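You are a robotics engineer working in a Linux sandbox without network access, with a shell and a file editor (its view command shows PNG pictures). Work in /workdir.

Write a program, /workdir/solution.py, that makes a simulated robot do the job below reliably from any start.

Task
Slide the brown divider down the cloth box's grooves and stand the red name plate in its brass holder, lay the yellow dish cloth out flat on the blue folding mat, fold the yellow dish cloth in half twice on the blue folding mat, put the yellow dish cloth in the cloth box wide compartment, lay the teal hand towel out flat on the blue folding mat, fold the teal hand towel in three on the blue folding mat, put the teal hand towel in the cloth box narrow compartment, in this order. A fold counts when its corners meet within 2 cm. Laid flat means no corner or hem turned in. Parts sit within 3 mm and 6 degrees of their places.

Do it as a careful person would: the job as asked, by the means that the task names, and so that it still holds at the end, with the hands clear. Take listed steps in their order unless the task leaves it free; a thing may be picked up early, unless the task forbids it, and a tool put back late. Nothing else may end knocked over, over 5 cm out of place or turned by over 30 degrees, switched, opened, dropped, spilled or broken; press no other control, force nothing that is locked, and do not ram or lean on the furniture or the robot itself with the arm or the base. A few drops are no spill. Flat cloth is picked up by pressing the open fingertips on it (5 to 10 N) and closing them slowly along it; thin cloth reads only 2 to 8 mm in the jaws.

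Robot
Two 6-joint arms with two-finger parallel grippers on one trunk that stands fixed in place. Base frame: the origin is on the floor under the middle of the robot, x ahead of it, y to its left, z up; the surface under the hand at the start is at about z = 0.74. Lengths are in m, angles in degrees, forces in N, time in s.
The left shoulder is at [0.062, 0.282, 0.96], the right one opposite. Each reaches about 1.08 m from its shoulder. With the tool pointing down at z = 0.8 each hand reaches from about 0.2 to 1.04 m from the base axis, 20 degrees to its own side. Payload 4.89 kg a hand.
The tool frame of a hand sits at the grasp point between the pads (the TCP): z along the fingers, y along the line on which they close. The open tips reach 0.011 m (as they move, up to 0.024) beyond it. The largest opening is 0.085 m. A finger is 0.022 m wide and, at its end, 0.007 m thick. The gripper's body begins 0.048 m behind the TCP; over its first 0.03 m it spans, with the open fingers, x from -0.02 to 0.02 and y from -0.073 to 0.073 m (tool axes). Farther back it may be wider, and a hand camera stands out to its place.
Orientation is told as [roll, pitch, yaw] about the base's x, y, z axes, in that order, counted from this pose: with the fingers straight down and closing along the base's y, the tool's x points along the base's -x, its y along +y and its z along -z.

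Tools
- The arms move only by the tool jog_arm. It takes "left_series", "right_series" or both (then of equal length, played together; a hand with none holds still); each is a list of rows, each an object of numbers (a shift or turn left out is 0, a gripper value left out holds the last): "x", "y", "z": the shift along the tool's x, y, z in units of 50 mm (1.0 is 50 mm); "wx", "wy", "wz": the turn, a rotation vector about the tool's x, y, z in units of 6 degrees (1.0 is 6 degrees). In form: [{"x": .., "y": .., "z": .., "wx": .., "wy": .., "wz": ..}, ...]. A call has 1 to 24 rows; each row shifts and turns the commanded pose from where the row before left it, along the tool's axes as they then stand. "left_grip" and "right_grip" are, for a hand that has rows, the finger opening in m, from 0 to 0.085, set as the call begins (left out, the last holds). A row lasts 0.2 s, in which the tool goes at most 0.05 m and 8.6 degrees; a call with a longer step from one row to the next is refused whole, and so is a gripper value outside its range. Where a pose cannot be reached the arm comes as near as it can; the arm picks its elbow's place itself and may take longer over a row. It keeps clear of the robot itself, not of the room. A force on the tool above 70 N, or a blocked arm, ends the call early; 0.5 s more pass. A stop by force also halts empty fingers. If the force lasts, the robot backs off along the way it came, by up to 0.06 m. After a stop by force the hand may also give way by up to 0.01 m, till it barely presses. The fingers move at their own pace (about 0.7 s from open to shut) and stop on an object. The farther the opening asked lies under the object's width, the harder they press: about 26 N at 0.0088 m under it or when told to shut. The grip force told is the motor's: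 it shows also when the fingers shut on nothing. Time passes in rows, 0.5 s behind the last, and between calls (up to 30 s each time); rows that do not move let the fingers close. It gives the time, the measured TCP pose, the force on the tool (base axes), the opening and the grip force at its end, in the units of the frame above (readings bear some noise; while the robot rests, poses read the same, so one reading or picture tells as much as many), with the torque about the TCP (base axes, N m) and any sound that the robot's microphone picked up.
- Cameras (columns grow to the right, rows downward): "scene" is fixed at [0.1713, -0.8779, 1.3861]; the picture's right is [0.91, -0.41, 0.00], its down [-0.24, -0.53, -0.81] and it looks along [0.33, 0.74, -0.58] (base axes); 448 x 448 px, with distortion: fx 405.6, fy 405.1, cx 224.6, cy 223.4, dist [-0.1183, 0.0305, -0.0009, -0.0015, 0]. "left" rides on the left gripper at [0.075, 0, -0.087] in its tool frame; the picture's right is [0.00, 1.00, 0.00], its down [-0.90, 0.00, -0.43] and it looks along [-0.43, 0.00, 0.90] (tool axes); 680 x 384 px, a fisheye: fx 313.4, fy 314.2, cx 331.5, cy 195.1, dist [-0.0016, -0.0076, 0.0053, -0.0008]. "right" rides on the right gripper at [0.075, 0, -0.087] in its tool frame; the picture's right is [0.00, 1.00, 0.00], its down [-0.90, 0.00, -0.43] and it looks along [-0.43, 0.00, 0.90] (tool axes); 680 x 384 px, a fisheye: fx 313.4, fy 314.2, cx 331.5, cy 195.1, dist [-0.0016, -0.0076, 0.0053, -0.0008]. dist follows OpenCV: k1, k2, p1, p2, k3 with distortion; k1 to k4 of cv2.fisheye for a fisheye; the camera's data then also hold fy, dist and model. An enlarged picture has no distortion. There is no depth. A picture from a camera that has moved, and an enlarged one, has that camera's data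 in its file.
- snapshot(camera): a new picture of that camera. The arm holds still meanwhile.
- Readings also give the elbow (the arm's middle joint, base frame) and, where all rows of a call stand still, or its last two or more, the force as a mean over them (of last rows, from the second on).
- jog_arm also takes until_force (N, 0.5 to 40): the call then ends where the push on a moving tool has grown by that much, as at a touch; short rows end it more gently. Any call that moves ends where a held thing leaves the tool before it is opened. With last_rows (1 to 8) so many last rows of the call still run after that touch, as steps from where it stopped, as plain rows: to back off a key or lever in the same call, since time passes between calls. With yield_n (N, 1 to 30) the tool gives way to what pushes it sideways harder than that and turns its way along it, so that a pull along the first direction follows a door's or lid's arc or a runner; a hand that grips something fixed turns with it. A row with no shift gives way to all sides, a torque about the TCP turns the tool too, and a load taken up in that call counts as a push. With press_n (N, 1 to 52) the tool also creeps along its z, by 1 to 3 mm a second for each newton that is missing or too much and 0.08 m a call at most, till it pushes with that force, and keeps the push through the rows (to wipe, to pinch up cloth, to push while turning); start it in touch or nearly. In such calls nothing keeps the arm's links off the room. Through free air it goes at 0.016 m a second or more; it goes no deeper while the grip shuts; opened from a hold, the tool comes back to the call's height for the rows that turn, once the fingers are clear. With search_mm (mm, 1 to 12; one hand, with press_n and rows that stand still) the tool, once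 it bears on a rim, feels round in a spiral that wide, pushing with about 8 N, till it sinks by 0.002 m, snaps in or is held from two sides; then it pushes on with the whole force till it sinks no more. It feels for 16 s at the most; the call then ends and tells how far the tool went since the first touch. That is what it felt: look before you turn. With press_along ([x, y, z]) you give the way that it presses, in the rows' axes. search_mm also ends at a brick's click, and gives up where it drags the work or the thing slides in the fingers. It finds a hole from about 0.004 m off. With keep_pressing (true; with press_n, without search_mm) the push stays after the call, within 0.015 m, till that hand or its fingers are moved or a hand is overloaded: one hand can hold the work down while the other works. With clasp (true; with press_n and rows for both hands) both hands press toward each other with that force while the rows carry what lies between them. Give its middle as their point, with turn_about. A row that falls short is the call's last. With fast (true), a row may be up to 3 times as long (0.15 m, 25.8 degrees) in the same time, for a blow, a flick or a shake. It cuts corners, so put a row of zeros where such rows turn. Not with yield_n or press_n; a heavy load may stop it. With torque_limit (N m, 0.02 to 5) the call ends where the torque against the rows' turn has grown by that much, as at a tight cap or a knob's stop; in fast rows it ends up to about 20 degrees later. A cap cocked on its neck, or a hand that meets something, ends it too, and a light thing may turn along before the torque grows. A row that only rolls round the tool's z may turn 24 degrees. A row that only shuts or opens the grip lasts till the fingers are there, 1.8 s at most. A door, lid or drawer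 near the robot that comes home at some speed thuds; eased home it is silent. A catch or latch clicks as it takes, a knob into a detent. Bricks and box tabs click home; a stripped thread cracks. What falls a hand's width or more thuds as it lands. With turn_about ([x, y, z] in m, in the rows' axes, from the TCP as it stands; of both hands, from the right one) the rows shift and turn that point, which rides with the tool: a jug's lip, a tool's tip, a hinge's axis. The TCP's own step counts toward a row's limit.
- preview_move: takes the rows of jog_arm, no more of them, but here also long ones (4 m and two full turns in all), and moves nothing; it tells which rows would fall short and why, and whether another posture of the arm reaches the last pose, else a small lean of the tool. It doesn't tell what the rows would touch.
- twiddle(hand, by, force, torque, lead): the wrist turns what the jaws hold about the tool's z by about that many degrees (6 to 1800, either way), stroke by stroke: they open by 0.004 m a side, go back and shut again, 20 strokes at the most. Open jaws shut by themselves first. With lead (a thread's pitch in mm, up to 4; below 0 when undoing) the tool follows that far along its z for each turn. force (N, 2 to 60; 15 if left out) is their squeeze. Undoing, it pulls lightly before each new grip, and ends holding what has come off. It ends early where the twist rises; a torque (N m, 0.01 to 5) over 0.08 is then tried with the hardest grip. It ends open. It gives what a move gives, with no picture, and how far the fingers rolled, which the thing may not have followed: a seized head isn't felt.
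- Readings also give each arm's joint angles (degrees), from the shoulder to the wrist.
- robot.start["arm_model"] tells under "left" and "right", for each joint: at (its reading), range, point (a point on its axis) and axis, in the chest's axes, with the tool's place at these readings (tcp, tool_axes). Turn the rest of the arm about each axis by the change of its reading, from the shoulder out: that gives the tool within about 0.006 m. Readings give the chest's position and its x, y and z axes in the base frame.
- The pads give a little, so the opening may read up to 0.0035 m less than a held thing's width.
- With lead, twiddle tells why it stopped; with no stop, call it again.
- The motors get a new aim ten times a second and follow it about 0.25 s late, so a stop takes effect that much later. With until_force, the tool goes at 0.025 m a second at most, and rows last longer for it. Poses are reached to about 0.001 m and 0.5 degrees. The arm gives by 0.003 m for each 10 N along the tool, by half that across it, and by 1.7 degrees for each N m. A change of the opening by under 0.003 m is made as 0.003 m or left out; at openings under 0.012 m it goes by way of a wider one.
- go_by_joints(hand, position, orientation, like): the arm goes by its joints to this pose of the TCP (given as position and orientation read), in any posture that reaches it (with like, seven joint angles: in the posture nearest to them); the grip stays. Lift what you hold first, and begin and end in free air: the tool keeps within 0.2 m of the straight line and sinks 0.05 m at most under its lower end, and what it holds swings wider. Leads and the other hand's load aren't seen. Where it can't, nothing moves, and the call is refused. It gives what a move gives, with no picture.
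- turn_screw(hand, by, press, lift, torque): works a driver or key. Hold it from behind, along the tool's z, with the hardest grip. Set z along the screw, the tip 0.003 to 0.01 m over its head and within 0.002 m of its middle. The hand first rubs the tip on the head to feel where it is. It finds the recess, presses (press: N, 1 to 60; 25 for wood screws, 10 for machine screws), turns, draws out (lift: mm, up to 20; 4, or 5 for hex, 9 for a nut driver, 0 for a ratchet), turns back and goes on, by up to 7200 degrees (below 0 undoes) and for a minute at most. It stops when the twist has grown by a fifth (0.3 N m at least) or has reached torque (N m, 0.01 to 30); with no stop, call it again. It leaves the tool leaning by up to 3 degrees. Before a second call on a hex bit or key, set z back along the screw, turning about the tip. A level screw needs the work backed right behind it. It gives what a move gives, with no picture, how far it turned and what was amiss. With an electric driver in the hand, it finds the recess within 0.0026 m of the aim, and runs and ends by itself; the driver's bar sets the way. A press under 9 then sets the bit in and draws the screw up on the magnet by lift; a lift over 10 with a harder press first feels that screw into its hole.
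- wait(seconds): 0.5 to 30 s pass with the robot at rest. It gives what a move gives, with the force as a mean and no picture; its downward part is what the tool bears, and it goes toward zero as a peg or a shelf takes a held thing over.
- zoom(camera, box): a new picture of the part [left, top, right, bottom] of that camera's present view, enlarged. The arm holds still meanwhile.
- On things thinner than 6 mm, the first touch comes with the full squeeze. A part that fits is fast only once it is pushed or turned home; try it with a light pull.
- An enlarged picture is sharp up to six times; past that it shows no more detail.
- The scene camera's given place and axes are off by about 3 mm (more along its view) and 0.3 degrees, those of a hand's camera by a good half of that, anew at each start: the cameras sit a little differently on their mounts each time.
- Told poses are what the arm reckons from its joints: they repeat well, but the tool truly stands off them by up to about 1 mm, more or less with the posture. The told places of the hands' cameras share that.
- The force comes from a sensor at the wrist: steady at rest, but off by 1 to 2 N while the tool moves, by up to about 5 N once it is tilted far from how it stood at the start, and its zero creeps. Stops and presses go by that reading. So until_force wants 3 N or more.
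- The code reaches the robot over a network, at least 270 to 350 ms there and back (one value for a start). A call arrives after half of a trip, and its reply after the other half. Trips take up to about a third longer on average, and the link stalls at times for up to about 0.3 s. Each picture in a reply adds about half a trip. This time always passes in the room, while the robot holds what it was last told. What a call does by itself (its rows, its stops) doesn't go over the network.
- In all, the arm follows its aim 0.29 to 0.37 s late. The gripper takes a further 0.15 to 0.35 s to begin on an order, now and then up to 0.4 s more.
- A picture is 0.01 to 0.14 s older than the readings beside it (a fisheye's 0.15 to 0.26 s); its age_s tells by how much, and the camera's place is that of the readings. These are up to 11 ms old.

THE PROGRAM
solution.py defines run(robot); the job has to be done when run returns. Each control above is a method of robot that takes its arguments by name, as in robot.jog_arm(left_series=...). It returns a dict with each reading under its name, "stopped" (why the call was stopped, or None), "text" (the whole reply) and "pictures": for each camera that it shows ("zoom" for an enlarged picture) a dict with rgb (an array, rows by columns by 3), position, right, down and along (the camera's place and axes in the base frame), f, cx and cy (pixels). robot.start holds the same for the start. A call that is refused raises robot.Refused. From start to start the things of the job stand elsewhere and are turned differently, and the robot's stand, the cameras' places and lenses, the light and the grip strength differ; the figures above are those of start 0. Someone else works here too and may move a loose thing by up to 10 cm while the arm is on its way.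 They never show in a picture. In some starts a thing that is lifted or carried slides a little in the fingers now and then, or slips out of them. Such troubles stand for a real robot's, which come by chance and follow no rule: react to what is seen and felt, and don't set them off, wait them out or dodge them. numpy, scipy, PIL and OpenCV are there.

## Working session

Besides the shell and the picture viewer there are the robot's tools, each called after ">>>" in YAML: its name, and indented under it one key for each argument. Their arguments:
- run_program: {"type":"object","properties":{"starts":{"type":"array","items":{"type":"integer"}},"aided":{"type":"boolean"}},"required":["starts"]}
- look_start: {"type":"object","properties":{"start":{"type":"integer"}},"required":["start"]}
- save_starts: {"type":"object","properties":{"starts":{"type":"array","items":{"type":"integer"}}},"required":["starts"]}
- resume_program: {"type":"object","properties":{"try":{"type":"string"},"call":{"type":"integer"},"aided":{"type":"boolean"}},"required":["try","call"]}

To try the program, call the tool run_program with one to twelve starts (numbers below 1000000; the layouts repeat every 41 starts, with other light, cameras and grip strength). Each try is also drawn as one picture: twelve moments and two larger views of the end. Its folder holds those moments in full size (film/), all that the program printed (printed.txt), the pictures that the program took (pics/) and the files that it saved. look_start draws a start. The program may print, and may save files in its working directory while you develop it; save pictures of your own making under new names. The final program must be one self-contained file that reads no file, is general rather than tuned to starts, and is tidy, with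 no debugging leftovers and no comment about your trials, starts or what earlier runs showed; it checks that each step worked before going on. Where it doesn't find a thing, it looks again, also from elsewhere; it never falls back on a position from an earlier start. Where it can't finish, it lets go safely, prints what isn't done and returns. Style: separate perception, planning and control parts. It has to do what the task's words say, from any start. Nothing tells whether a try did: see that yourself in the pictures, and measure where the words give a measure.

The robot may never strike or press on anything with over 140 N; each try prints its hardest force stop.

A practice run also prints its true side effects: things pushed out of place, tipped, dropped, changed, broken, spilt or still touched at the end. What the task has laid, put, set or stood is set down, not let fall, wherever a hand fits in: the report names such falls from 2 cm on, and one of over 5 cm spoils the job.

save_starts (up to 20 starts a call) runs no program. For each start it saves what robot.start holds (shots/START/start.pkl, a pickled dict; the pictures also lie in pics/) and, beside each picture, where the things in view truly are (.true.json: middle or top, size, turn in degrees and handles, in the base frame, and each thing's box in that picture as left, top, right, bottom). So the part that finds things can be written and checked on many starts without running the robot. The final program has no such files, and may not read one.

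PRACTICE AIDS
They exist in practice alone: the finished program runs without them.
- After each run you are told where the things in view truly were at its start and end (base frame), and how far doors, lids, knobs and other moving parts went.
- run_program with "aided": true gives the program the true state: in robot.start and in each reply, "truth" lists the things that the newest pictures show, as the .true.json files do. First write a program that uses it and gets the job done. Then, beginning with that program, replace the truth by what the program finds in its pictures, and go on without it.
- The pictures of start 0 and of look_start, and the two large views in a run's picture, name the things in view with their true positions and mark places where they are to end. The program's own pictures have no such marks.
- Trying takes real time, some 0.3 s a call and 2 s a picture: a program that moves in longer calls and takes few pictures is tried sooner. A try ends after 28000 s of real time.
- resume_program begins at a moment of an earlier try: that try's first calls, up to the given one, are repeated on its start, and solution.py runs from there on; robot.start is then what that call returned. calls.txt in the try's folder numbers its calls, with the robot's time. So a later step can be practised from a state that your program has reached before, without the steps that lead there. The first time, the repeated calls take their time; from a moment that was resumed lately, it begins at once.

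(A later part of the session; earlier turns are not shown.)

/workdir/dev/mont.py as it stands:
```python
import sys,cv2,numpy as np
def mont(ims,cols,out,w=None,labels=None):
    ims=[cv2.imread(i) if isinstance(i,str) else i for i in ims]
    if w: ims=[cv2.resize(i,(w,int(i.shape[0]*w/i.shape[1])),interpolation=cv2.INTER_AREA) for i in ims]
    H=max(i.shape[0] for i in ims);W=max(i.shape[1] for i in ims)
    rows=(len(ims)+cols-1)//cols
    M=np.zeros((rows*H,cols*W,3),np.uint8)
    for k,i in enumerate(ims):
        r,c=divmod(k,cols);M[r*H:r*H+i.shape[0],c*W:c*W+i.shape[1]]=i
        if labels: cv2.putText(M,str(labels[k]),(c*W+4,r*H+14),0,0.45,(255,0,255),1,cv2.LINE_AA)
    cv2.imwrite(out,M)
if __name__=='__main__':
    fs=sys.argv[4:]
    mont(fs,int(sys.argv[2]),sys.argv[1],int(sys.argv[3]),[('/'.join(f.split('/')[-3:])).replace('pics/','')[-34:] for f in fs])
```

```bash
cd /workdir; cat src/16_cloth.py src/40_bench.py src/50_run.py
```

```text
# =============================================================================
# Perception: cloth
# =============================================================================

@dataclass(frozen=True)
class Cloth:
    name: str
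    side: float
    bite: float               # the least length that doubles up between the fingers
    sure_colour: object
    edge_colour: object
    colour_on_wood: object


DISH_CLOTH = Cloth("yellow dish cloth", 0.284, 0.0355, is_yellow, is_yellowish, is_deep_yellow)
HAND_TOWEL = Cloth("teal hand towel", 0.245, 0.0375, is_teal, is_tealish, is_tealish)


def cloth_mask(cloth, raster, image, box):
    """Where the cloth is in a top view; or None."""
    colours = chroma(image)
    possible = cloth.colour_on_wood(*colours) | (box.overhang(raster.xy) > 0.02)
    sure = cv2.morphologyEx(np.uint8(possible & cloth.sure_colour(*colours)), cv2.MORPH_CLOSE, raster.disc(0.003))
    core = raster.blob(sure, 0.008, 0.002)
    if core is None:
        return None
    near = cv2.dilate(np.uint8(core), raster.disc(0.014)) > 0
    return raster.blob(core | (near & possible & cloth.edge_colour(*colours)), 0.0015, 0.002)


def weave(image, mask):
    """The cloth's fine pattern at even contrast, zero off the cloth."""
    inside = np.float32(cv2.erode(np.uint8(mask), np.ones((5, 5), np.uint8)))

    def smooth(values, sigma):
        return cv2.GaussianBlur(values * inside, (0, 0), sigma) / (cv2.GaussianBlur(inside, (0, 0), sigma) + 1e-4)

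    shade = np.log(image.sum(axis=2) + 10.0)
    detail = smooth(shade, 0.9) - smooth(shade, 3.0)
    return inside * detail / np.sqrt(smooth(detail ** 2, 3.0) + 1e-7)


def height_map(raster, pictures, images, masks, z):
    """The cloth's height over the plane z at each cell of the first view, by a plane sweep."""
    weaves = [weave(image, mask) for image, mask in zip(images, masks)]
    heights = np.arange(-0.006, 0.062, 0.001)
    eye = pictures[0].position
    agreement = []
    for height in heights:
        total, squares = weaves[0].copy(), weaves[0] ** 2
        for picture, pattern in zip(pictures[1:], weaves[1:]):
            other = picture.position
            shrink, grow = 1 - height / (eye[2] - z), 1 / (1 - height / (other[2] - z))
            corner = other[:2] + (eye[:2] + (raster.origin - eye[:2]) * shrink - other[:2]) * grow
            row, column = (corner - raster.origin) / raster.step
            warp = np.array([[shrink * grow, 0, column], [0, shrink * grow, row]])
            moved = cv2.warpAffine(pattern, warp, raster.shape[::-1], flags=cv2.INTER_CUBIC | cv2.WARP_INVERSE_MAP)
            total += moved
            squares += moved ** 2
        agreement.append(cv2.GaussianBlur(total ** 2 - squares, (0, 0), 0.003 / raster.step))
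    best = cv2.medianBlur(np.uint8(np.argmax(agreement, axis=0)), 7)
    return np.where(masks[0], heights[best], 0.0)


@dataclass
class Vertex:
    """A point where the cloth's outline turns outward."""
    index: int                # along the outline
    point: np.ndarray
    legs: tuple               # the outline's directions from it, ahead and back
    angle: float
    blunt: float              # how far the tip is rounded off
    height: float             # of the cloth just behind it

    @property
    def inward(self):
        return unit(self.legs[0] + self.legs[1])

    @property
    def cornerness(self):
        """How much this looks like one of the cloth's own corners, lying free."""
        square = ramp(abs(self.angle - 90.0), 22.0, 8.0) * ramp(self.blunt, 0.004, 0.002)
        return square * (0.35 + 0.65 * ramp(self.height, 0.016, 0.007))


class ClothShape:
    """A cloth as it lies: outline, heights and the vertices of the outline."""

    def __init__(self, raster, mask, heights, eye, z):
        self.raster, self.mask, self.heights, self.z = raster, mask, heights, z
        self.seen = raster.outline(mask)
        ahead = np.roll(self.seen, -4, axis=0) - np.roll(self.seen, 4, axis=0)
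        self.inward = left_of(ahead.T).T / np.linalg.norm(ahead, axis=1, keepdims=True).clip(1e-9)
        rim = raster.read(heights, self.seen + 0.005 * self.inward)
        self.rim = ndimage.median_filter(rim, 11, mode="wrap")
        parallax = 1 - ndimage.gaussian_filter1d(self.rim.clip(0), 4, mode="wrap") / (eye[2] - z)
        self.outline = eye[:2] + (self.seen - eye[:2]) * parallax[:, None]
        self.area = cv2.contourArea(np.float32(self.outline))
        self.centre = raster.xy[mask].mean(axis=0)
        self.bounds, self.sheet = Rect.around(self.outline), Sheet(self.outline)
        self.turn = self._turning(10)
        peaks = (self.turn == ndimage.maximum_filter1d(self.turn, 25, mode="wrap")) & (self.turn > 28.0)
        self.vertices = [self._vertex(index) for index in np.flatnonzero(peaks)]

    def _turning(self, span):
        """Degrees by which the outline turns at each point, outward vertices positive."""
        before = self.seen - np.roll(self.seen, span, axis=0)
        after = np.roll(self.seen, -span, axis=0) - self.seen
        return np.degrees(np.arctan2(np.sum(left_of(before.T).T * after, axis=1), np.sum(before * after, axis=1)))

    def _vertex(self, index):
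        legs = []
        for way in (1, -1):
            points = self.seen.take(index + way * np.arange(4, 24), axis=0, mode="wrap")
            legs.append((points.mean(axis=0), unit(points[10:].mean(axis=0) - points[:10].mean(axis=0))))
        (_, ahead), (_, back) = legs
        apex = crossing(*legs)
        behind = self.mask & (np.linalg.norm(self.raster.xy - self.seen[index], axis=-1) < 0.03)
        return Vertex(index, self.outline[index], (ahead, back), abs(wrap(bearing(back) - bearing(ahead))),
                      float(np.linalg.norm(self.seen - apex, axis=1).min()),
                      float(np.percentile(self.heights[behind], 70)))

    def height_near(self, xy):
        return float(np.percentile(self.raster.read(self.heights, xy + 0.008 * direction(np.arange(0.0, 360.0, 30.0)).T), 75))

    def peak(self, corner, reach=0.012, share=90):
        """How high the cloth stands at a corner."""
        distances = np.linalg.norm(self.raster.xy[self.mask] - corner, axis=1)
        return float(np.percentile(self.heights[self.mask][distances < distances.min() + reach], share))

    def rise(self, corner):
        """How far a corner stands up over the rest of the cloth."""
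        return self.peak(corner, 0.02, 85) - float(np.median(self.heights[self.mask]))

    def edge_end(self, vertex, way):
        """Steps from a vertex to where the outline next kinks, in or out."""
        turn = self.turn.take(vertex.index + way * np.arange(len(self.seen) // 2), mode="wrap")
        kinks = np.flatnonzero((turn[15:] > 28.0) | (turn[15:] < -22.0)) + 15
        if not len(kinks):
            return len(turn)
        return int(kinks[0] + np.argmax(np.sign(turn[kinks[0]]) * turn[kinks[0]:kinks[0] + 14]))


class Sheet:
    """The four straight sides that best fit an outline. Side k runs from corner k to corner k + 1."""

    def __init__(self, outline):
        self.outline = outline
        bounds = Rect.around(outline)
        self.corners = bounds.corners()
        for _ in range(2):
            lines = [self._line(side, 0.4 * bounds.size.min()) for side in range(4)]
            self.corners = np.array([crossing(lines[k - 1], lines[k]) for k in range(4)])
        self.centre = self.corners.mean(axis=0)
        self.lengths = np.linalg.norm(np.roll(self.corners, -1, axis=0) - self.corners, axis=1)

    def ends(self, side):
        return self.corners[side % 4], self.corners[(side + 1) % 4]

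    def inward(self, side):
        start, end = self.ends(side)
        return left_of(unit(end - start))

    def depth(self, side):
        """How far it is from a side to the opposite one."""
        return (self.lengths[side % 4 - 1] + self.lengths[(side + 1) % 4]) / 2

    def side_facing(self, way):
        return min(range(4), key=lambda side: self.inward(side) @ way)

    def corner_toward(self, way):
        return self.corners[np.argmax(self.corners @ way)]

    def edge(self, side, offset=0.0):
        """Where the outline runs at a side, that far along from the side's middle."""
        middle, inward = np.mean(self.ends(side), axis=0), self.inward(side)
        aside = np.abs((self.outline - middle) @ left_of(inward) + offset)
        beside = self.outline[aside < aside.min() + 0.006]
        return middle - offset * left_of(inward) + np.min((beside - middle) @ inward) * inward

    def hem(self, side, offset):
        """Where that point of the outline would lie if the hem were pressed flat."""
        edge, inward = self.edge(side, offset), self.inward(side)
        return edge - max(0.0, (edge - self.corners[side % 4]) @ inward - 0.0015) * inward

    def _line(self, side, band):
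        start, end = self.ends(side)
        share = (self.outline - start) @ (end - start) / max(distance(start, end) ** 2, 1e-9)
        points = self.outline[(np.abs(share - 0.5) < 0.42) & ((self.outline - start) @ self.inward(side) < band)]
        if len(points) < 5:
            return start, end - start
        line = cv2.fitLine(np.float32(1000 * points), cv2.DIST_HUBER, 0, 0.01, 0.001).ravel()
        return line[2:] / 1000.0, line[:2]

    def full_square(self, side):
        """The corners of the square of that size which holds the outline and runs along most of it."""
        def misfit(square):
            outside = square.overhang(self.outline[::4])
            return np.mean(np.log1p((outside / 0.0015) ** 2) + outside.clip(0) / 0.001)

        squares = [Rect(self.corners[k] + side / 2 * np.sign((self.centre - self.corners[k]) @ axes.T) @ axes,
                        np.array([side, side]), bearing(axes[0]))
                   for k in range(4) for axes in (np.array([self.inward(j), left_of(self.inward(j))]) for j in (k - 1, k))]
        best = min(squares, key=misfit)
        x, y, yaw = minimize(lambda p: misfit(Rect(best.centre + p[:2] / 200, best.size, best.yaw + p[2])), np.zeros(3),
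                             method="Powell").x
        return Rect(best.centre + np.array([x, y]) / 200, best.size, best.yaw + yaw).corners()

    @property
    def corner_dents(self):
        return outside(self.outline, self.corners)

    @property
    def side_dents(self):
        return np.array([outside(self.outline, np.linspace(*self.ends(side), 31)[3:-3]).max() for side in range(4)])


def corner_gap(cloth, shape, parts):
    """How far the corners of a cloth folded into so many parts along and across may be from meeting, by its outline."""
    sheet = shape.sheet
    parts = np.roll(np.tile(parts, 2), int(np.argmax([sheet.depth(1), sheet.depth(0)])))
    gaps = np.abs(sheet.lengths - cloth.side / parts) * np.where(parts > 1, 2.0, 1.4)
    return max(gaps.max(), 4.0 * sheet.side_dents.max(), 2.0 * sheet.corner_dents.max())


def measure_cloth(cloth, pictures, region, z, box):
    """The ClothShape in a region seen from several places; or None if the views do not agree on it."""
    coarse = Raster(region, 0.002)
    found = cloth_mask(cloth, coarse, coarse.view(pictures[0], z), box)
    if found is None:
        return None
    raster = Raster(coarse.xy[found], 0.0007, margin=0.025)
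    images = [raster.view(picture, z) for picture in pictures]
    masks = [cloth_mask(cloth, raster, image, box) for image in images]
    if any(mask is None or np.mean(mask[masks[0]]) < 0.8 for mask in masks):
        return None
    return ClothShape(raster, masks[0], height_map(raster, pictures, images, masks, z), pictures[0].position, z)


def spot_cloth(cloth, picture, mat, box):
    """The rough outline of a cloth anywhere on the table; or None."""
    raster = Raster(table_top(mat).corners(0.01), 0.002)
    mask = cloth_mask(cloth, raster, raster.view(picture, MAT_Z + 0.005), box)
    return None if mask is None else raster.outline(mask, 0.005)

# =============================================================================
# The job
# =============================================================================


class Bench:
    """What is known of the work place, and looking for things on it."""

    def __init__(self, rig):
        self.rig = rig
        self.mat = self.box = self.overview = None
        self.fitted = []

    def search(self, name, likely, spot, height=0.52, back=0.02):
        """Look from one place after another till `spot` finds the thing in a hand's picture."""
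        for hand, pose in lookouts(likely, self.rig.obstacles, height, back):
            self.rig.travel({hand: pose})
            self.overview = self.rig.snapshot(hand)
            found = spot(self.overview)
            if found is not None:
                return found
        raise StepFailed(f"the {name} is not to be seen")

    def survey(self):
        """Find the mat and tune both hand cameras by its colour and its edges."""
        rig = self.rig
        self.mat = self.search("blue folding mat", (0.5, 0.0), spot_mat, height=0.56)
        rig.parking = {hand: parking_pose(hand, self.mat) for hand in HANDS}
        rig.obstacles = room_obstacles(self.mat)
        pictures = {hand: [] for hand in HANDS}
        for poses in calibration_poses(self.mat):
            rig.travel(poses)
            for hand in HANDS:
                pictures[hand].append(rig.snapshot(hand))
        for hand in HANDS:
            rig.cast[hand] = colour_cast(pictures[hand][1], self.mat)
            balanced = [Picture(picture.data, rig.cast[hand]) for picture in pictures[hand]]
            rig.mount[hand], self.mat = mounting_error(balanced, self.mat)

    def find_box(self):
        rig = self.rig

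        def measure(picture):
            rough = spot_box(picture, self.mat)
            if rough is None:
                return None
            rig.travel({FITTING_HAND: overhead_viewpoint(FITTING_HAND, at_height(rough.centre, TABLE_Z), 0.5, rig.obstacles)})
            return measure_box(rig.close_up(FITTING_HAND, at_height(rough.corners(0.03), BOX_RIM_Z)), rough)

        beside_mat = self.mat.world([0.0, -(MAT_SIZE[1] + BOX_SIZE[1]) / 2])
        self.box = self.search("cloth box", beside_mat if self.box is None else self.box.centre, measure)
        rig.obstacles = room_obstacles(self.mat) + box_obstacles(self.box, self.fitted)
        return self.box

    def close_ups(self, hand, points, spread):
        """Enlarged pictures, from three sides, of what lies within the points."""
        pictures = []
        for view in stereo_viewpoints(hand, points[:, :2], points[:, 2].mean(), self.rig.obstacles, spread):
            self.rig.travel({hand: view})
            pictures.append(self.rig.close_up(hand, points))
        return pictures

    def find_part(self, part, likely):
        """Where a part stands or lies."""
        def measure(picture):
            rough = spot_part(part, picture, self.mat)
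            if rough is None:
                return None
            region = Rect.around(rough).corners(0.035)
            hand = FITTING_HAND if self.mat.local(rough)[:, 1].mean() < 0.12 else OTHER[FITTING_HAND]
            points = np.vstack([at_height(region, TABLE_Z), at_height(region, TABLE_Z + 0.06)])
            return measure_part(part, self.close_ups(hand, points, 0.45), part.seat(self.box))

        return set_upright(self.search(part.name, likely, measure, height=0.42, back=0.2))

    def find_cloth(self, cloth, likely):
        """How a cloth lies; measured anew if it reaches beyond the place where it was spotted."""
        def measure(picture):
            outline = spot_cloth(cloth, picture, self.mat, self.box)
            for _ in range(0 if outline is None else 3):
                region = Rect((outline.min(axis=0) + outline.max(axis=0)) / 2, np.ptp(outline, axis=0) + 0.04, 0.0)
                z = BOX_FLOOR_Z if self.box.overhang(region.centre) < 0.0 else MAT_Z
                pictures = self.close_ups(nearer_hand(region.centre), at_height(region.corners(), z + 0.005), 0.2)
                shape = measure_cloth(cloth, pictures, region.corners(0.03), z, self.box)
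                if shape is None or region.overhang(shape.seen).max() < -0.005:
                    return shape
                outline = shape.seen
            return None

        return self.search(cloth.name, likely, measure)

def withdraw(bench):
    """Set down whatever is still held, and take the hands clear."""
    if bench.mat is not None:
        ClothHands(bench.rig).put_down(bench.mat)
    bench.rig.travel({}, grip=WIDE_OPEN)


def run(robot):
    bench = Bench(Rig(robot))
    steps = [("sliding the brown divider down its grooves", lambda: PartJob(bench, DIVIDER).fit()),
             ("standing the red name plate in its holder", lambda: PartJob(bench, NAME_PLATE).fit()),
             ("folding and stowing the yellow dish cloth", lambda: DishClothJob(bench, waiting=HAND_TOWEL).finish()),
             ("folding and stowing the teal hand towel", lambda: HandTowelJob(bench).finish())]
    try:
        bench.survey()
        while steps:
            steps[0][1]()
            print("Done:", steps.pop(0)[0])
    except (StepFailed, robot.Refused) as trouble:
        print(f"Stopped: {trouble}. Not done: " + "; ".join(name for name, _ in steps))
    try:
        withdraw(bench)
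    except robot.Refused as trouble:
        print(f"The hands could not be taken clear: {trouble}")
```

```bash
cd /workdir; cat dev/pk.py; cat dev/qm.py; cat dev/looks.py; ls runs/077_start22 | head -50; cat src/30_control.py
```

```text
import sys,glob,pickle,re;sys.path.insert(0,'/workdir/dev')
from looks import *
for d in sys.argv[1:]:
    fs=sorted(glob.glob(d+'/look*.pkl'))
    for k,f in enumerate(fs[:-1]):
        r=pickle.load(open(f,'rb'))
        if r['cloth'][0]=='y' and 'FLIP' in r['note'] and '/' not in r['note'] and 'NOPATH' not in r['note']:
            o=[]
            for g in fs[k+1:k+3]:
                q=load_look(g);sh=shape_of(q)
                if not q['truth'] or sh is None: continue
                c=np.array(q['truth']['own_corners']);cc=sh.sheet.corner_toward(c.mean(0)[:2]-sh.centre)
                o.append('Q%.0f/%.0f top%.0f peak%.0f gap%.0f %s'%(1000*max(distance(a,b) for a in c for b in c),1000*max(distance(a[:2],b[:2]) for a in c for b in c),1000*(c[:,2].max()-q['z']),1000*sh.peak(cc),1000*corner_gap(DISH_CLOTH,sh,(2,2)),q['note'][:16]))
            print(d[5:],r['note'].replace('LOOSE ',''),' | '.join(o))
# H, Q and stowed looks of the yellow cloth
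import sys,glob,pickle;sys.path.insert(0,'/workdir/dev')
from looks import *
px=int(sys.argv[2]);ims=[]
def q(f):
    r=pickle.load(open(f,'rb'))
    if not r['truth']: return ''
    c=np.array(r['truth']['own_corners'])*1000
    return 'Q%.0f/%.0f z%s'%(max(distance(a,b) for a in c for b in c),max(distance(a[:2],b[:2]) for a in c for b in c),','.join('%.0f'%v for v in sorted(c[:,2]-c[:,2].min())))
for d in sys.argv[3:]:
    fs=sorted(glob.glob(d+'/look*.pkl'))
    for k,f in enumerate(fs[:-1]):
        r=pickle.load(open(f,'rb'))
        if r['cloth'][0]=='y' and 'FLIP' in r['note'] and '/' not in r['note'] and 'NOPATH' not in r['note']:
            im=draw(fs[k+1],px,0.11);cv2.putText(im,r['note'].replace('LOOSE','')+q(fs[k+1]),(3,px-6),0,0.45,(255,255,255),1,cv2.LINE_AA)
            ims+=[im,draw(fs[k+1],px,0.11,0.035)]
print(len(ims));mont(ims,int(sys.argv[1]),'/tmp/m.png')
import sys,glob,pickle;sys.path.insert(0,'/workdir/dev')
from lib import *
from mont import mont
def load_look(f):
    r=pickle.load(open(f,'rb'))
    for d in r['pics']:
        if isinstance(d['rgb'],bytes): d['rgb']=cv2.imdecode(np.frombuffer(d['rgb'],np.uint8),1)
    r['P']=[Picture(d,r['cast']) for d in r['pics']]
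    r['cl']=DISH_CLOTH if r['cloth'][0]=='y' else HAND_TOWEL
    r['bx']=Rect(r['box'][0],BOX_SIZE,r['box'][1]) if 'box' in r else Rect(np.array([0.,-2]),BOX_SIZE,0.)
    return r
def shape_of(r): return measure_cloth(r['cl'],r['P'],r['frame'],r.get('z',MAT_Z),r['bx'])
def draw(f,px=300,half=0.22,height=False,centre=None):
    r=load_look(f);z=r.get('z',MAT_Z)
    sh=shape_of(r)
    c=(r['frame'].min(0)+r['frame'].max(0))/2 if centre is None else centre
    if half is None: half=np.ptp(r['frame'],axis=0).max()/2
    ra=Raster([c-half,c+half-1e-6],2*half/px/2)
    im=ra.view(r['P'][0],z)
    im=np.clip(im*(200/np.percentile(im,99)),0,255).astype(np.uint8)[:,:,::-1]
    if height and sh is not None:
        H=sh.raster.read(sh.heights,ra.xy);M=sh.raster.read(sh.mask,ra.xy)>.5
        im=np.where(M[...,None],cv2.applyColorMap(np.clip((H+0.004)/height*255,0,255).astype(np.uint8),cv2.COLORMAP_TURBO),im)
    im=cv2.resize(im,(px,px),interpolation=cv2.INTER_AREA)
    q=lambda p:tuple(int(v) for v in ((np.array(p[:2])-ra.origin)/ra.step/2)[::-1])
    if r['truth']:
        for p in r['truth']['own_corners']: cv2.circle(im,q(p),2,(0,0,255),-1)
    if sh is not None:
      for v in sh.vertices:
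        cv2.circle(im,q(v.point),5,(255,255,255),1)
        if v.cornerness>0.05: cv2.putText(im,'%d'%min(9,v.cornerness*10),q(v.point-0.02*v.inward),0,0.4,(255,255,255),1)
    for p,d in r['pinches']: cv2.line(im,q(p-0.011*d),q(p+0.011*d),(255,0,255),2)
    lab=f.split('start')[1].replace('/look','').replace('.pkl','')+(' %.2f'%r['truth']['lies_open'] if r['truth'] else '')+' c%d'%r['call']+' '+r.get('note','')
    cv2.putText(im,lab,(3,12),0,0.42,(0,255,0),1,cv2.LINE_AA)
    return im
if __name__=='__main__':
    cols=int(sys.argv[1]);px=int(sys.argv[2]);ims=[]
    for g in sys.argv[3:]:
        ims+= [draw(f,px) for f in sorted(glob.glob(g if g.endswith('pkl') else g+'/look*.pkl'))]
        if not g.endswith('pkl'):
            while len(ims)%cols: ims.append(np.zeros((px,px,3),np.uint8))
    mont(ims,cols,'/tmp/m.png')
calls.txt
film
film.png
log.txt
look_00.pkl
look_01.pkl
look_02.pkl
look_03.pkl
look_04.pkl
look_05.pkl
look_06.pkl
look_07.pkl
pics
printed.txt
shot106.jpg
shot150.jpg
shot205.jpg
solution.py

# =============================================================================
# Control
# =============================================================================

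ROW_SECONDS, ROW_SHIFT, ROW_TURN, ROWS_PER_CALL = 0.2, 0.05, 6.0, 24


class Rig:
    """The robot's calls, in terms of poses and pictures."""

    def __init__(self, robot):
        self.robot = robot
        self.readings = dict(robot.start)
        self.cast = {hand: np.zeros(2) for hand in HANDS}
        self.mount = {hand: np.zeros(6) for hand in HANDS}
        self.lens = {}
        self.parking = {hand: self.pose(hand) for hand in HANDS}
        self.obstacles = []

    def _call(self, control, **arguments):
        reply = getattr(self.robot, control)(**arguments)
        self.readings.update(reply)
        return reply

    def pose(self, hand):
        turn = Rotation.from_euler("xyz", self.readings[hand + "_orientation"], degrees=True)
        pose = Pose.from_tool(np.array(self.readings[hand + "_position"], float), turn.as_matrix() @ TOOL_DOWN)
        return replace(pose, yaw=wrap(pose.yaw, around=arm_plane(hand, pose)[0]), opening=self.opening(hand))

    def opening(self, hand):
        return self.readings[hand + "_opening"]

    def force(self, hand):
        return np.array(self.readings[hand + "_ft_force"], float)

    def steady_torque(self, hand):
        self.hold([hand], rows=2)
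        return np.array(self.readings[hand + "_ft_torque"], float)

    def snapshot(self, hand):
        self.lens[hand] = self._call("snapshot", camera=hand)["pictures"][hand]
        return Picture(self.lens[hand], self.cast[hand], self.mount[hand])

    def close_up(self, hand, points):
        """An enlarged picture of the part of the view that holds the points."""
        if hand not in self.lens:
            self.snapshot(hand)
        pose = self.pose(hand)
        cos, sin = direction(CAMERA_TILT)
        right, down, along = np.array([[0, 1, 0], [-cos, 0, -sin], [-sin, 0, cos]]) @ pose.axes.T
        camera = Picture({**self.lens[hand], "position": pose.tcp + pose.axes @ CAMERA_MOUNT,
                          "right": right, "down": down, "along": along})
        pixels = camera.project(points)
        size = np.array(camera.rgb.shape[1::-1])
        low = np.clip(np.floor(pixels.min(axis=0)), 0, size - 40)
        high = np.clip(np.ceil(pixels.max(axis=0)), low + 40, size)
        reply = self._call("zoom", camera=hand, box=[int(v) for v in (*low, *high)])
        return Picture(reply["pictures"]["zoom"], self.cast[hand], self.mount[hand])

    @staticmethod
    def _rows(poses):
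        rows = []
        for before, after in zip(poses, poses[1:]):
            shift = before.axes.T @ (after.tcp - before.tcp) / ROW_SHIFT
            turn = Rotation.from_matrix(before.axes.T @ after.axes).as_rotvec(degrees=True) / ROW_TURN
            rows.append(dict(zip(("x", "y", "z", "wx", "wy", "wz"), map(float, (*shift, *turn)))))
        return rows

    @staticmethod
    def _steps(start, waypoints, speed):
        """The waypoints cut into steps of one row each, all hands in time with each other."""
        steps = []
        for goal in waypoints:
            count = 0
            for hand in goal:
                turn = np.hypot(goal[hand].yaw - start[hand].yaw, distance(goal[hand].lean, start[hand].lean))
                way = max(distance(goal[hand].tip, start[hand].tip), distance(goal[hand].tcp, start[hand].tcp))
                count = max(count, int(np.ceil(way / (speed * ROW_SECONDS) - 0.02)), int(np.ceil(turn / 7.5 - 0.02)))
            steps += [{hand: start[hand].toward(goal[hand], k / count) for hand in goal} for k in range(1, count + 1)]
            start = goal
        return steps or [start]

    def move(self, *waypoints, speed=0.23, grip=None, start=None, **options):
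        """Go through waypoints, each {hand: Pose}. Tells why the robot stopped early, if it did.

        `start` is where the hands were last sent, for when something pushes them off it.
        """
        hands = list(waypoints[0])
        setbacks = 0
        while waypoints:
            start = start or {hand: self.pose(hand) for hand in hands}
            steps = self._steps(start, waypoints, speed)
            now = steps[:ROWS_PER_CALL]
            series = {hand: self._rows([start[hand]] + [step[hand] for step in now]) for hand in hands}
            stopped = self._jog(series, grip, options)
            if stopped:
                return stopped
            done = len(now)
            if not options and self.miss(now[-1]) > 0.012:
                setbacks += 1
                if setbacks > 2:
                    return "the arm fell short"
                done = min(range(done), key=lambda k: self.miss(now[k]))
            waypoints, start = steps[done:], None
        return None

    def miss(self, goals):
        return max((distance(self.pose(hand).tip, goal.tip) for hand, goal in goals.items()), default=0.0)

    def hold(self, hands, rows=1, grip=None, **options):
        """Stand still for some rows, to work the fingers or to press."""
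        return self._jog({hand: [{"z": 0.0}] * rows for hand in hands}, grip, options) if hands else None

    def _jog(self, series, grip, options):
        arguments = {hand + "_series": rows for hand, rows in series.items()}
        if grip is not None:
            grips = grip if isinstance(grip, dict) else dict.fromkeys(series, grip)
            arguments.update({hand + "_grip": float(opening) for hand, opening in grips.items()})
        return self._call("jog_arm", **arguments, **options)["stopped"]

    def shift(self, hands, xy=(0.0, 0.0), z=0.0, **options):
        return self.move({hand: self.pose(hand).shifted(xy, z) for hand in hands}, **options)

    def travel(self, goals, clear=TABLE_Z + 0.11, **options):
        """Go to the goals, parking a hand that has none. Tells whether the hands arrived."""
        starts = {hand: self.pose(hand) for hand in HANDS}
        if hand_gap(goals) < 0.5 * HAND_CLEARANCE:
            return False
        waypoints = route(starts, {**self.parking, **goals}, clear, self.obstacles)
        if "grip" in options and any(pose.tip[2] < TABLE_Z + 0.05 for pose in starts.values()):
            self.move(waypoints.pop(0))
        self.move(*waypoints, **options)
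        return self.miss(goals) < 0.006

    def touch_down(self, hand, goal, force):
        """Go slowly toward the goal till the hand bears on something. Tells how far short of the goal it stays."""
        way = unit(goal.tip - self.pose(hand).tip)
        self.move({hand: goal}, speed=0.02, until_force=force)
        return (goal.tip - self.pose(hand).tip) @ way
```

```bash
cd /workdir; python3 dev/looks.py 8 240 runs/077_start17 runs/077_start22 runs/077_start35; cp /tmp/m.png /tmp/m1.png
```

```text
(no output)
```

View /tmp/m1.png

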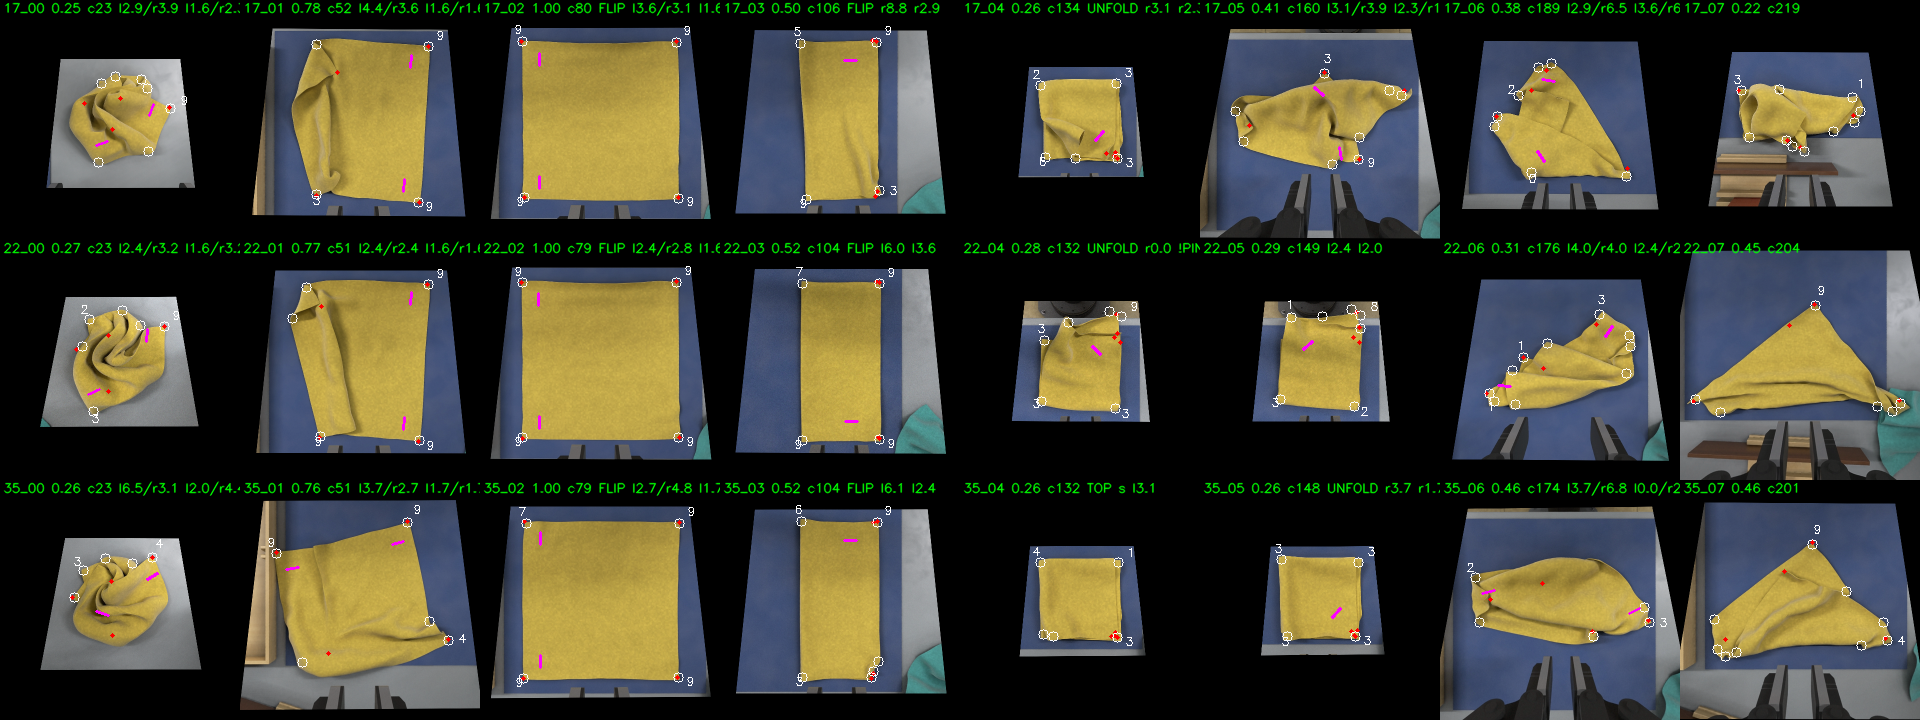

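```bash
cd /workdir; python3 dev/qm.py 6 320 runs/077_start{17,22,35,36,48}; grep -n "" runs/077_start22/log.txt | sed -n 1,60p | cut -c1-220
```

```text
12
1:  #1 jog 7 rows real 2.5 clock 2.2 {} ('l', [0.501, 0.2511, 1.0323], 0.0, [-0.0, -0.0], [0.0, 0.2, 0.6], 0.0852, 0.1, -0.03) ('r', [0.5365, -0.0002, 1.1787], 0.0, [9.0, 0.1], [-0.2, 0.2, -0.2], 0.0852, 0.0, -0.02)  
2:  #3 jog 13 rows real 3.8 clock 6.2 {} ('l', [0.4549, 0.1379, 0.9495], -89.9, [0.0, -0.3], [0.3, 0.6, -0.3], 0.0852, 0.0, -0.06) ('r', [0.4558, -0.2014, 0.9494], -89.9, [0.1, 0.0], [0.3, 0.4, 0.2], 0.0852, 0.1, -0.05) 
3:  #6 jog 12 rows real 3.8 clock 10.4 {} ('l', [0.4552, 0.1382, 0.9503], -0.1, [-0.3, 0.2], [0.0, 0.2, 0.1], 0.0852, 0.1, -0.03) ('r', [0.4552, -0.2018, 0.9494], -0.0, [0.1, -0.2], [0.1, 0.1, -0.1], 0.0852, 0.0, 0.0)  
4:  #9 jog 12 rows real 4.3 clock 14.6 {} ('l', [0.4552, 0.1381, 0.9501], 90.2, [0.3, 0.2], [-0.5, 0.0, -0.3], 0.0852, 0.1, 0.01) ('r', [0.4552, -0.2024, 0.9501], 89.9, [-0.2, 0.0], [0.3, -0.3, -0.1], 0.0852, 0.0, 0.02) 
5:Done: fold mode Y
6:  #12 jog 13 rows real 4.6 clock 19.2 {} ('l', [0.3147, 0.2681, 1.0], -0.1, [-0.0, -0.1], [0.4, -0.5, -0.4], 0.0852, 0.0, 0.07) ('r', [0.5553, -0.3626, 1.1396], -0.1, [8.7, -0.0], [0.0, 0.5, 0.0], 0.0852, 0.1, -0.08)  
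7:  #14 jog 1 rows real 1.6 clock 20.8 {} ('l', [0.3149, 0.2681, 1.0001], -0.1, [-0.1, -0.1], [-0.3, 0.5, 0.7], 0.0852, 0.1, -0.06) ('r', [0.5718, -0.3779, 1.1187], 0.0, [8.7, -0.0], [-0.4, 0.5, 0.4], 0.0852, 0.0, -0.07)
8:  #16 jog 8 rows real 3.2 clock 23.8 {} ('l', [0.6365, 0.2203, 1.1381], -0.2, [8.7, 0.1], [-0.5, -0.1, 0.6], 0.0852, 0.1, 0.0) ('r', [0.3142, -0.3327, 0.9998], -0.0, [-0.2, 0.3], [0.4, -0.3, 0.1], 0.0852, 0.0, 0.04)  
9:   C 460,336,-1 485,278,2 562,336,-1 442,438,3
10:  #18 jog 13 rows real 4.3 clock 27.9 {} ('l', [0.5127, 0.366, 0.937], 0.2, [-1.8, 0.1], [-0.2, 0.3, -0.6], 0.0852, 0.1, -0.02) ('r', [0.3151, -0.3318, 1.0004], 0.0, [0.4, 0.1], [0.4, -0.1, -0.3], 0.0852, 0.0, 0.02)  
11:   C 460,336,-1 485,278,2 562,336,-1 442,438,3
12:  #20 jog 2 rows real 1.7 clock 29.8 {} ('l', [0.502, 0.425, 0.9415], 0.2, [-5.6, 0.2], [0.5, 0.3, -0.4], 0.0852, 0.0, -0.01) ('r', [0.3153, -0.3323, 1.0004], 0.1, [-0.3, -0.3], [-0.3, 0.0, -0.3], 0.0852, 0.1, 0.01)  
13:   C 460,336,-1 485,278,2 562,336,-1 442,438,3
14:  #22 jog 2 rows real 1.4 clock 31.6 {} ('l', [0.4725, 0.3723, 0.9521], 0.1, [-12.4, -0.6], [0.5, 0.6, -1.1], 0.0852, 0.1, -0.08) ('r', [0.3149, -0.3322, 1.0001], 0.0, [-0.0, 0.2], [-0.1, 0.2, -0.6], 0.0852, 0.0, -0.0
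15:   C 460,336,-1 485,278,2 562,336,-1 442,438,3
16:RISE [-8, 3, -18, 7] peak [17, 31, 8, 34] gap [203, 95, 203]
17:LOOK 0 y call 23 area 0.243 len [158. 158. 120. 139.] cd [25.  0. 14. 32.] sd [24.  3. 22. 21.] ([[0.46, 0.336, 0.741], [0.485, 0.278, 0.744], [0.562, 0.336, 0.741], [0.442, 0.438, 0.745]], 0.27, 0.8)
18:  #24 jog 19 rows real 7.2 clock 37.1 {'left_grip': 0.0435, 'right_grip': 0.0435} ('l', [0.4594, 0.4219, 0.7488], -4.0, [0.1, 1.2], [-0.2, -0.3, 0.5], 0.0432, 0.0, 0.05) ('r', [0.5767, 0.3181, 0.75], 118.4, [0.8, 0.3]
19:   C 460,336,-1 485,277,3 563,336,-1 443,436,5
20:  #25 jog 5 rows real 8.1 clock 39.0 {'press_n': 5.0} ('l', [0.4595, 0.4223, 0.7416], -4.0, [0.1, 1.2], [0.3, 0.0, 0.3], 0.0432, 0.1, 0.01) ('r', [0.577, 0.3174, 0.7398], 118.4, [0.8, 0.3], [-0.2, -0.1, 1.2], 0.044, 0
21:   C 460,336,-1 486,277,4 563,336,-1 445,435,-1
22:  #26 jog 3 rows real 6.6 clock 40.5 {'press_n': 5.0} ('l', [0.4594, 0.4222, 0.739], -4.0, [0.1, 1.3], [-0.9, 0.3, 6.4], 0.0436, 0.3, -0.08) ('r', [0.5771, 0.3173, 0.7393], 118.4, [0.8, 0.3], [0.4, -0.1, 3.6], 0.044, 
23:   C 460,336,-1 486,276,5 563,336,-1 445,436,-1
24:  #27 jog 1 rows real 5.6 clock 42.1 {'left_grip': 0.035875, 'right_grip': 0.035875, 'press_n': 5.0} ('l', [0.46, 0.4195, 0.7398], -3.6, [0.0, 1.6], [-4.0, 1.0, 13.9], 0.036, 1.5, -0.39) ('r', [0.5732, 0.3154, 0.7398]
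25:   C 460,336,-1 486,277,5 563,336,-1 447,436,-1
26:  #28 jog 2 rows real 8.9 clock 44.0 {'left_grip': 0.028249999999999997, 'right_grip': 0.028249999999999997, 'press_n': 5.0} ('l', [0.459, 0.4153, 0.7407], -3.6, [0.0, 1.9], [0.1, 0.5, 2.5], 0.026, 0.1, -0.03) ('r', [
27:   C 460,336,-1 486,277,5 565,337,-1 446,428,0
28:  #29 jog 2 rows real 8.0 clock 45.9 {'left_grip': 0.020624999999999998, 'right_grip': 0.020624999999999998, 'press_n': 5.0} ('l', [0.4589, 0.4113, 0.7409], -3.2, [0.5, 2.7], [0.1, 0.0, 10.0], 0.0192, 1.2, -0.13) ('r'
29:   C 460,336,-1 485,276,5 566,335,-1 446,420,-1
30:  #30 jog 2 rows real 8.2 clock 47.7 {'left_grip': 0.012999999999999998, 'right_grip': 0.012999999999999998, 'press_n': 5.0} ('l', [0.4589, 0.4073, 0.7416], -3.7, [0.0, 3.1], [0.5, 0.6, 1.2], 0.0092, 0.1, -0.05) ('r',
31:   C 460,336,-1 485,276,5 562,332,-1 446,412,-1
32:  #31 jog 1 rows real 25.7 clock 53.6 {'left_grip': 0.0, 'right_grip': 0.0} ('l', [0.4587, 0.4075, 0.7412], -3.7, [0.1, 3.1], [-1.4, -0.4, 7.5], 0.0024, 13.9, 0.05) ('r', [0.5624, 0.3088, 0.7415], 118.5, [3.0, 1.6], [
33:   C 460,336,-1 485,277,4 555,330,-1 446,408,-1
34:NOTE l2.4/r3.2
35:  #32 jog 18 rows real 26.7 clock 58.9 {} ('l', [0.4909, 0.0374, 1.0431], -89.7, [0.2, -0.1], [0.0, 0.6, -0.2], 0.0028, 13.3, -0.06) ('r', [0.4893, -0.1046, 1.0427], 90.0, [0.0, 0.1], [0.1, -0.1, -0.2], 0.0028, 5.7, 0
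36:   C 506,31,43 512,-99,50 498,-90,278 491,49,301
37:  #33 jog 24 rows real 8.4 clock 61.2 {'until_force': 3.0} ('l', [0.4914, 0.0638, 1.044], -89.7, [0.2, 0.0], [-0.1, -0.8, -0.1], 0.0028, 14.3, 0.05) ('r', [0.4893, -0.1312, 1.0425], 90.0, [-0.0, -0.0], [0.2, 0.4, -0.2
38:   C 498,54,43 495,-124,48 494,-118,275 492,75,302
39:  #34 jog 7 rows real 11.3 clock 64.3 {} ('l', [0.7164, 0.061, 1.0256], -89.7, [0.2, -0.1], [-0.3, 0.1, 0.1], 0.0028, 13.5, -0.01) ('r', [0.7156, -0.1306, 1.0265], 90.0, [0.0, 0.1], [0.2, 0.3, -0.1], 0.0028, 6.1, -0.0
40:   C 738,42,28 714,-134,33 720,-118,259 717,72,284
41:  #35 jog 14 rows real 20.2 clock 68.9 {} ('l', [0.4181, 0.0644, 0.7468], -89.7, [0.2, 0.0], [0.2, -0.5, 0.0], 0.0028, 13.4, -0.04) ('r', [0.4165, -0.1296, 0.7468], 90.0, [0.0, 0.1], [0.8, 1.0, 1.2], 0.0028, 7.1, -0.0
42:   C 677,58,1 668,-97,17 442,-118,11 418,76,5
43:  #36 jog 1 rows real 5.1 clock 70.5 {'left_grip': 0.03, 'right_grip': 0.03} ('l', [0.4182, 0.0646, 0.7457], -89.7, [0.2, 0.0], [0.1, 0.1, 0.4], 0.0296, 0.2, -0.01) ('r', [0.4174, -0.1301, 0.7466], 90.0, [0.0, 0.1], [
44:   C 677,58,1 668,-97,17 459,-125,11 407,75,15
45:  #37 jog 2 rows real 5.5 clock 72.4 {'left_grip': 0.046, 'right_grip': 0.046} ('l', [0.4041, 0.0646, 0.7458], -89.7, [0.2, 0.0], [0.3, 0.0, 0.1], 0.0468, 0.1, 0.02) ('r', [0.4026, -0.1297, 0.745], 90.0, [0.0, 0.1], [
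46:   C 677,58,1 668,-97,17 455,-128,11 405,76,15
47:  #38 jog 1 rows real 3.8 clock 74.1 {'left_grip': 0.0295, 'right_grip': 0.0295} ('l', [0.4041, 0.0646, 0.7458], -89.7, [0.2, 0.0], [0.8, 0.0, 0.4], 0.0296, 0.0, 0.02) ('r', [0.4027, -0.1297, 0.7451], 90.0, [-0.1, 0.1
48:   C 677,58,1 668,-97,17 449,-127,7 405,76,15
49:  #39 jog 1 rows real 15.1 clock 80.0 {'left_grip': 0.013, 'right_grip': 0.013} ('l', [0.4039, 0.0643, 0.7447], -89.7, [0.2, 0.0], [-0.3, 0.3, 0.6], 0.0124, 0.0, -0.03) ('r', [0.4027, -0.1297, 0.7452], 90.0, [-0.1, 0.
50:   C 677,58,1 668,-97,17 431,-114,5 405,76,15
51:  #40 jog 1 rows real 15.3 clock 85.8 {'left_grip': 0.0, 'right_grip': 0.0} ('l', [0.4039, 0.0643, 0.7448], -89.7, [0.2, 0.0], [-0.6, 0.1, 0.1], 0.0016, 38.5, 0.01) ('r', [0.4027, -0.1297, 0.7457], 90.0, [-0.1, 0.1], 
52:   C 677,58,1 668,-103,13 428,-115,6 404,76,15
53:NOTE l1.6/r3.2
54:  #41 jog 12 rows real 13.3 clock 89.1 {} ('l', [0.3836, 0.0628, 0.758], -90.2, [-24.9, 0.1], [0.8, 1.1, -1.7], 0.0016, 38.4, -0.12) ('r', [0.3837, -0.1296, 0.7574], 90.1, [-25.0, -0.1], [0.1, -1.4, -0.5], 0.0032, 6.4
55:   C 659,61,1 652,-121,1 405,-115,28 379,74,27
56:  #42 jog 1 rows real 3.6 clock 90.6 {'left_grip': 0.0146, 'right_grip': 0.0162} ('l', [0.3839, 0.0629, 0.758], -90.2, [-24.8, 0.1], [0.7, 1.4, -1.6], 0.0148, 0.1, -0.16) ('r', [0.3835, -0.1294, 0.7572], 90.1, [-24.9,
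57:   C 659,61,1 652,-121,1 416,-119,25 378,77,13
58:  #43 jog 2 rows real 2.9 clock 91.9 {'left_grip': 0.0146, 'right_grip': 0.0162} ('l', [0.3655, 0.0627, 0.7694], -90.2, [-24.9, 0.1], [0.2, 0.8, -1.9], 0.0148, 0.1, -0.07) ('r', [0.3665, -0.1295, 0.7691], 90.1, [-25.0
59:   C 659,61,1 652,-121,1 413,-118,24 372,77,6
60:  #44 jog 15 rows real 4.8 clock 96.0 {} ('l', [0.314, 0.2677, 0.9995], 0.3, [-0.3, -0.0], [-0.5, 0.3, -0.1], 0.0148, 0.0, -0.04) ('r', [0.5559, -0.0341, 1.1382], -0.1, [8.9, -0.1], [0.1, 0.6, 0.2], 0.016, 0.0, -0.09)
```

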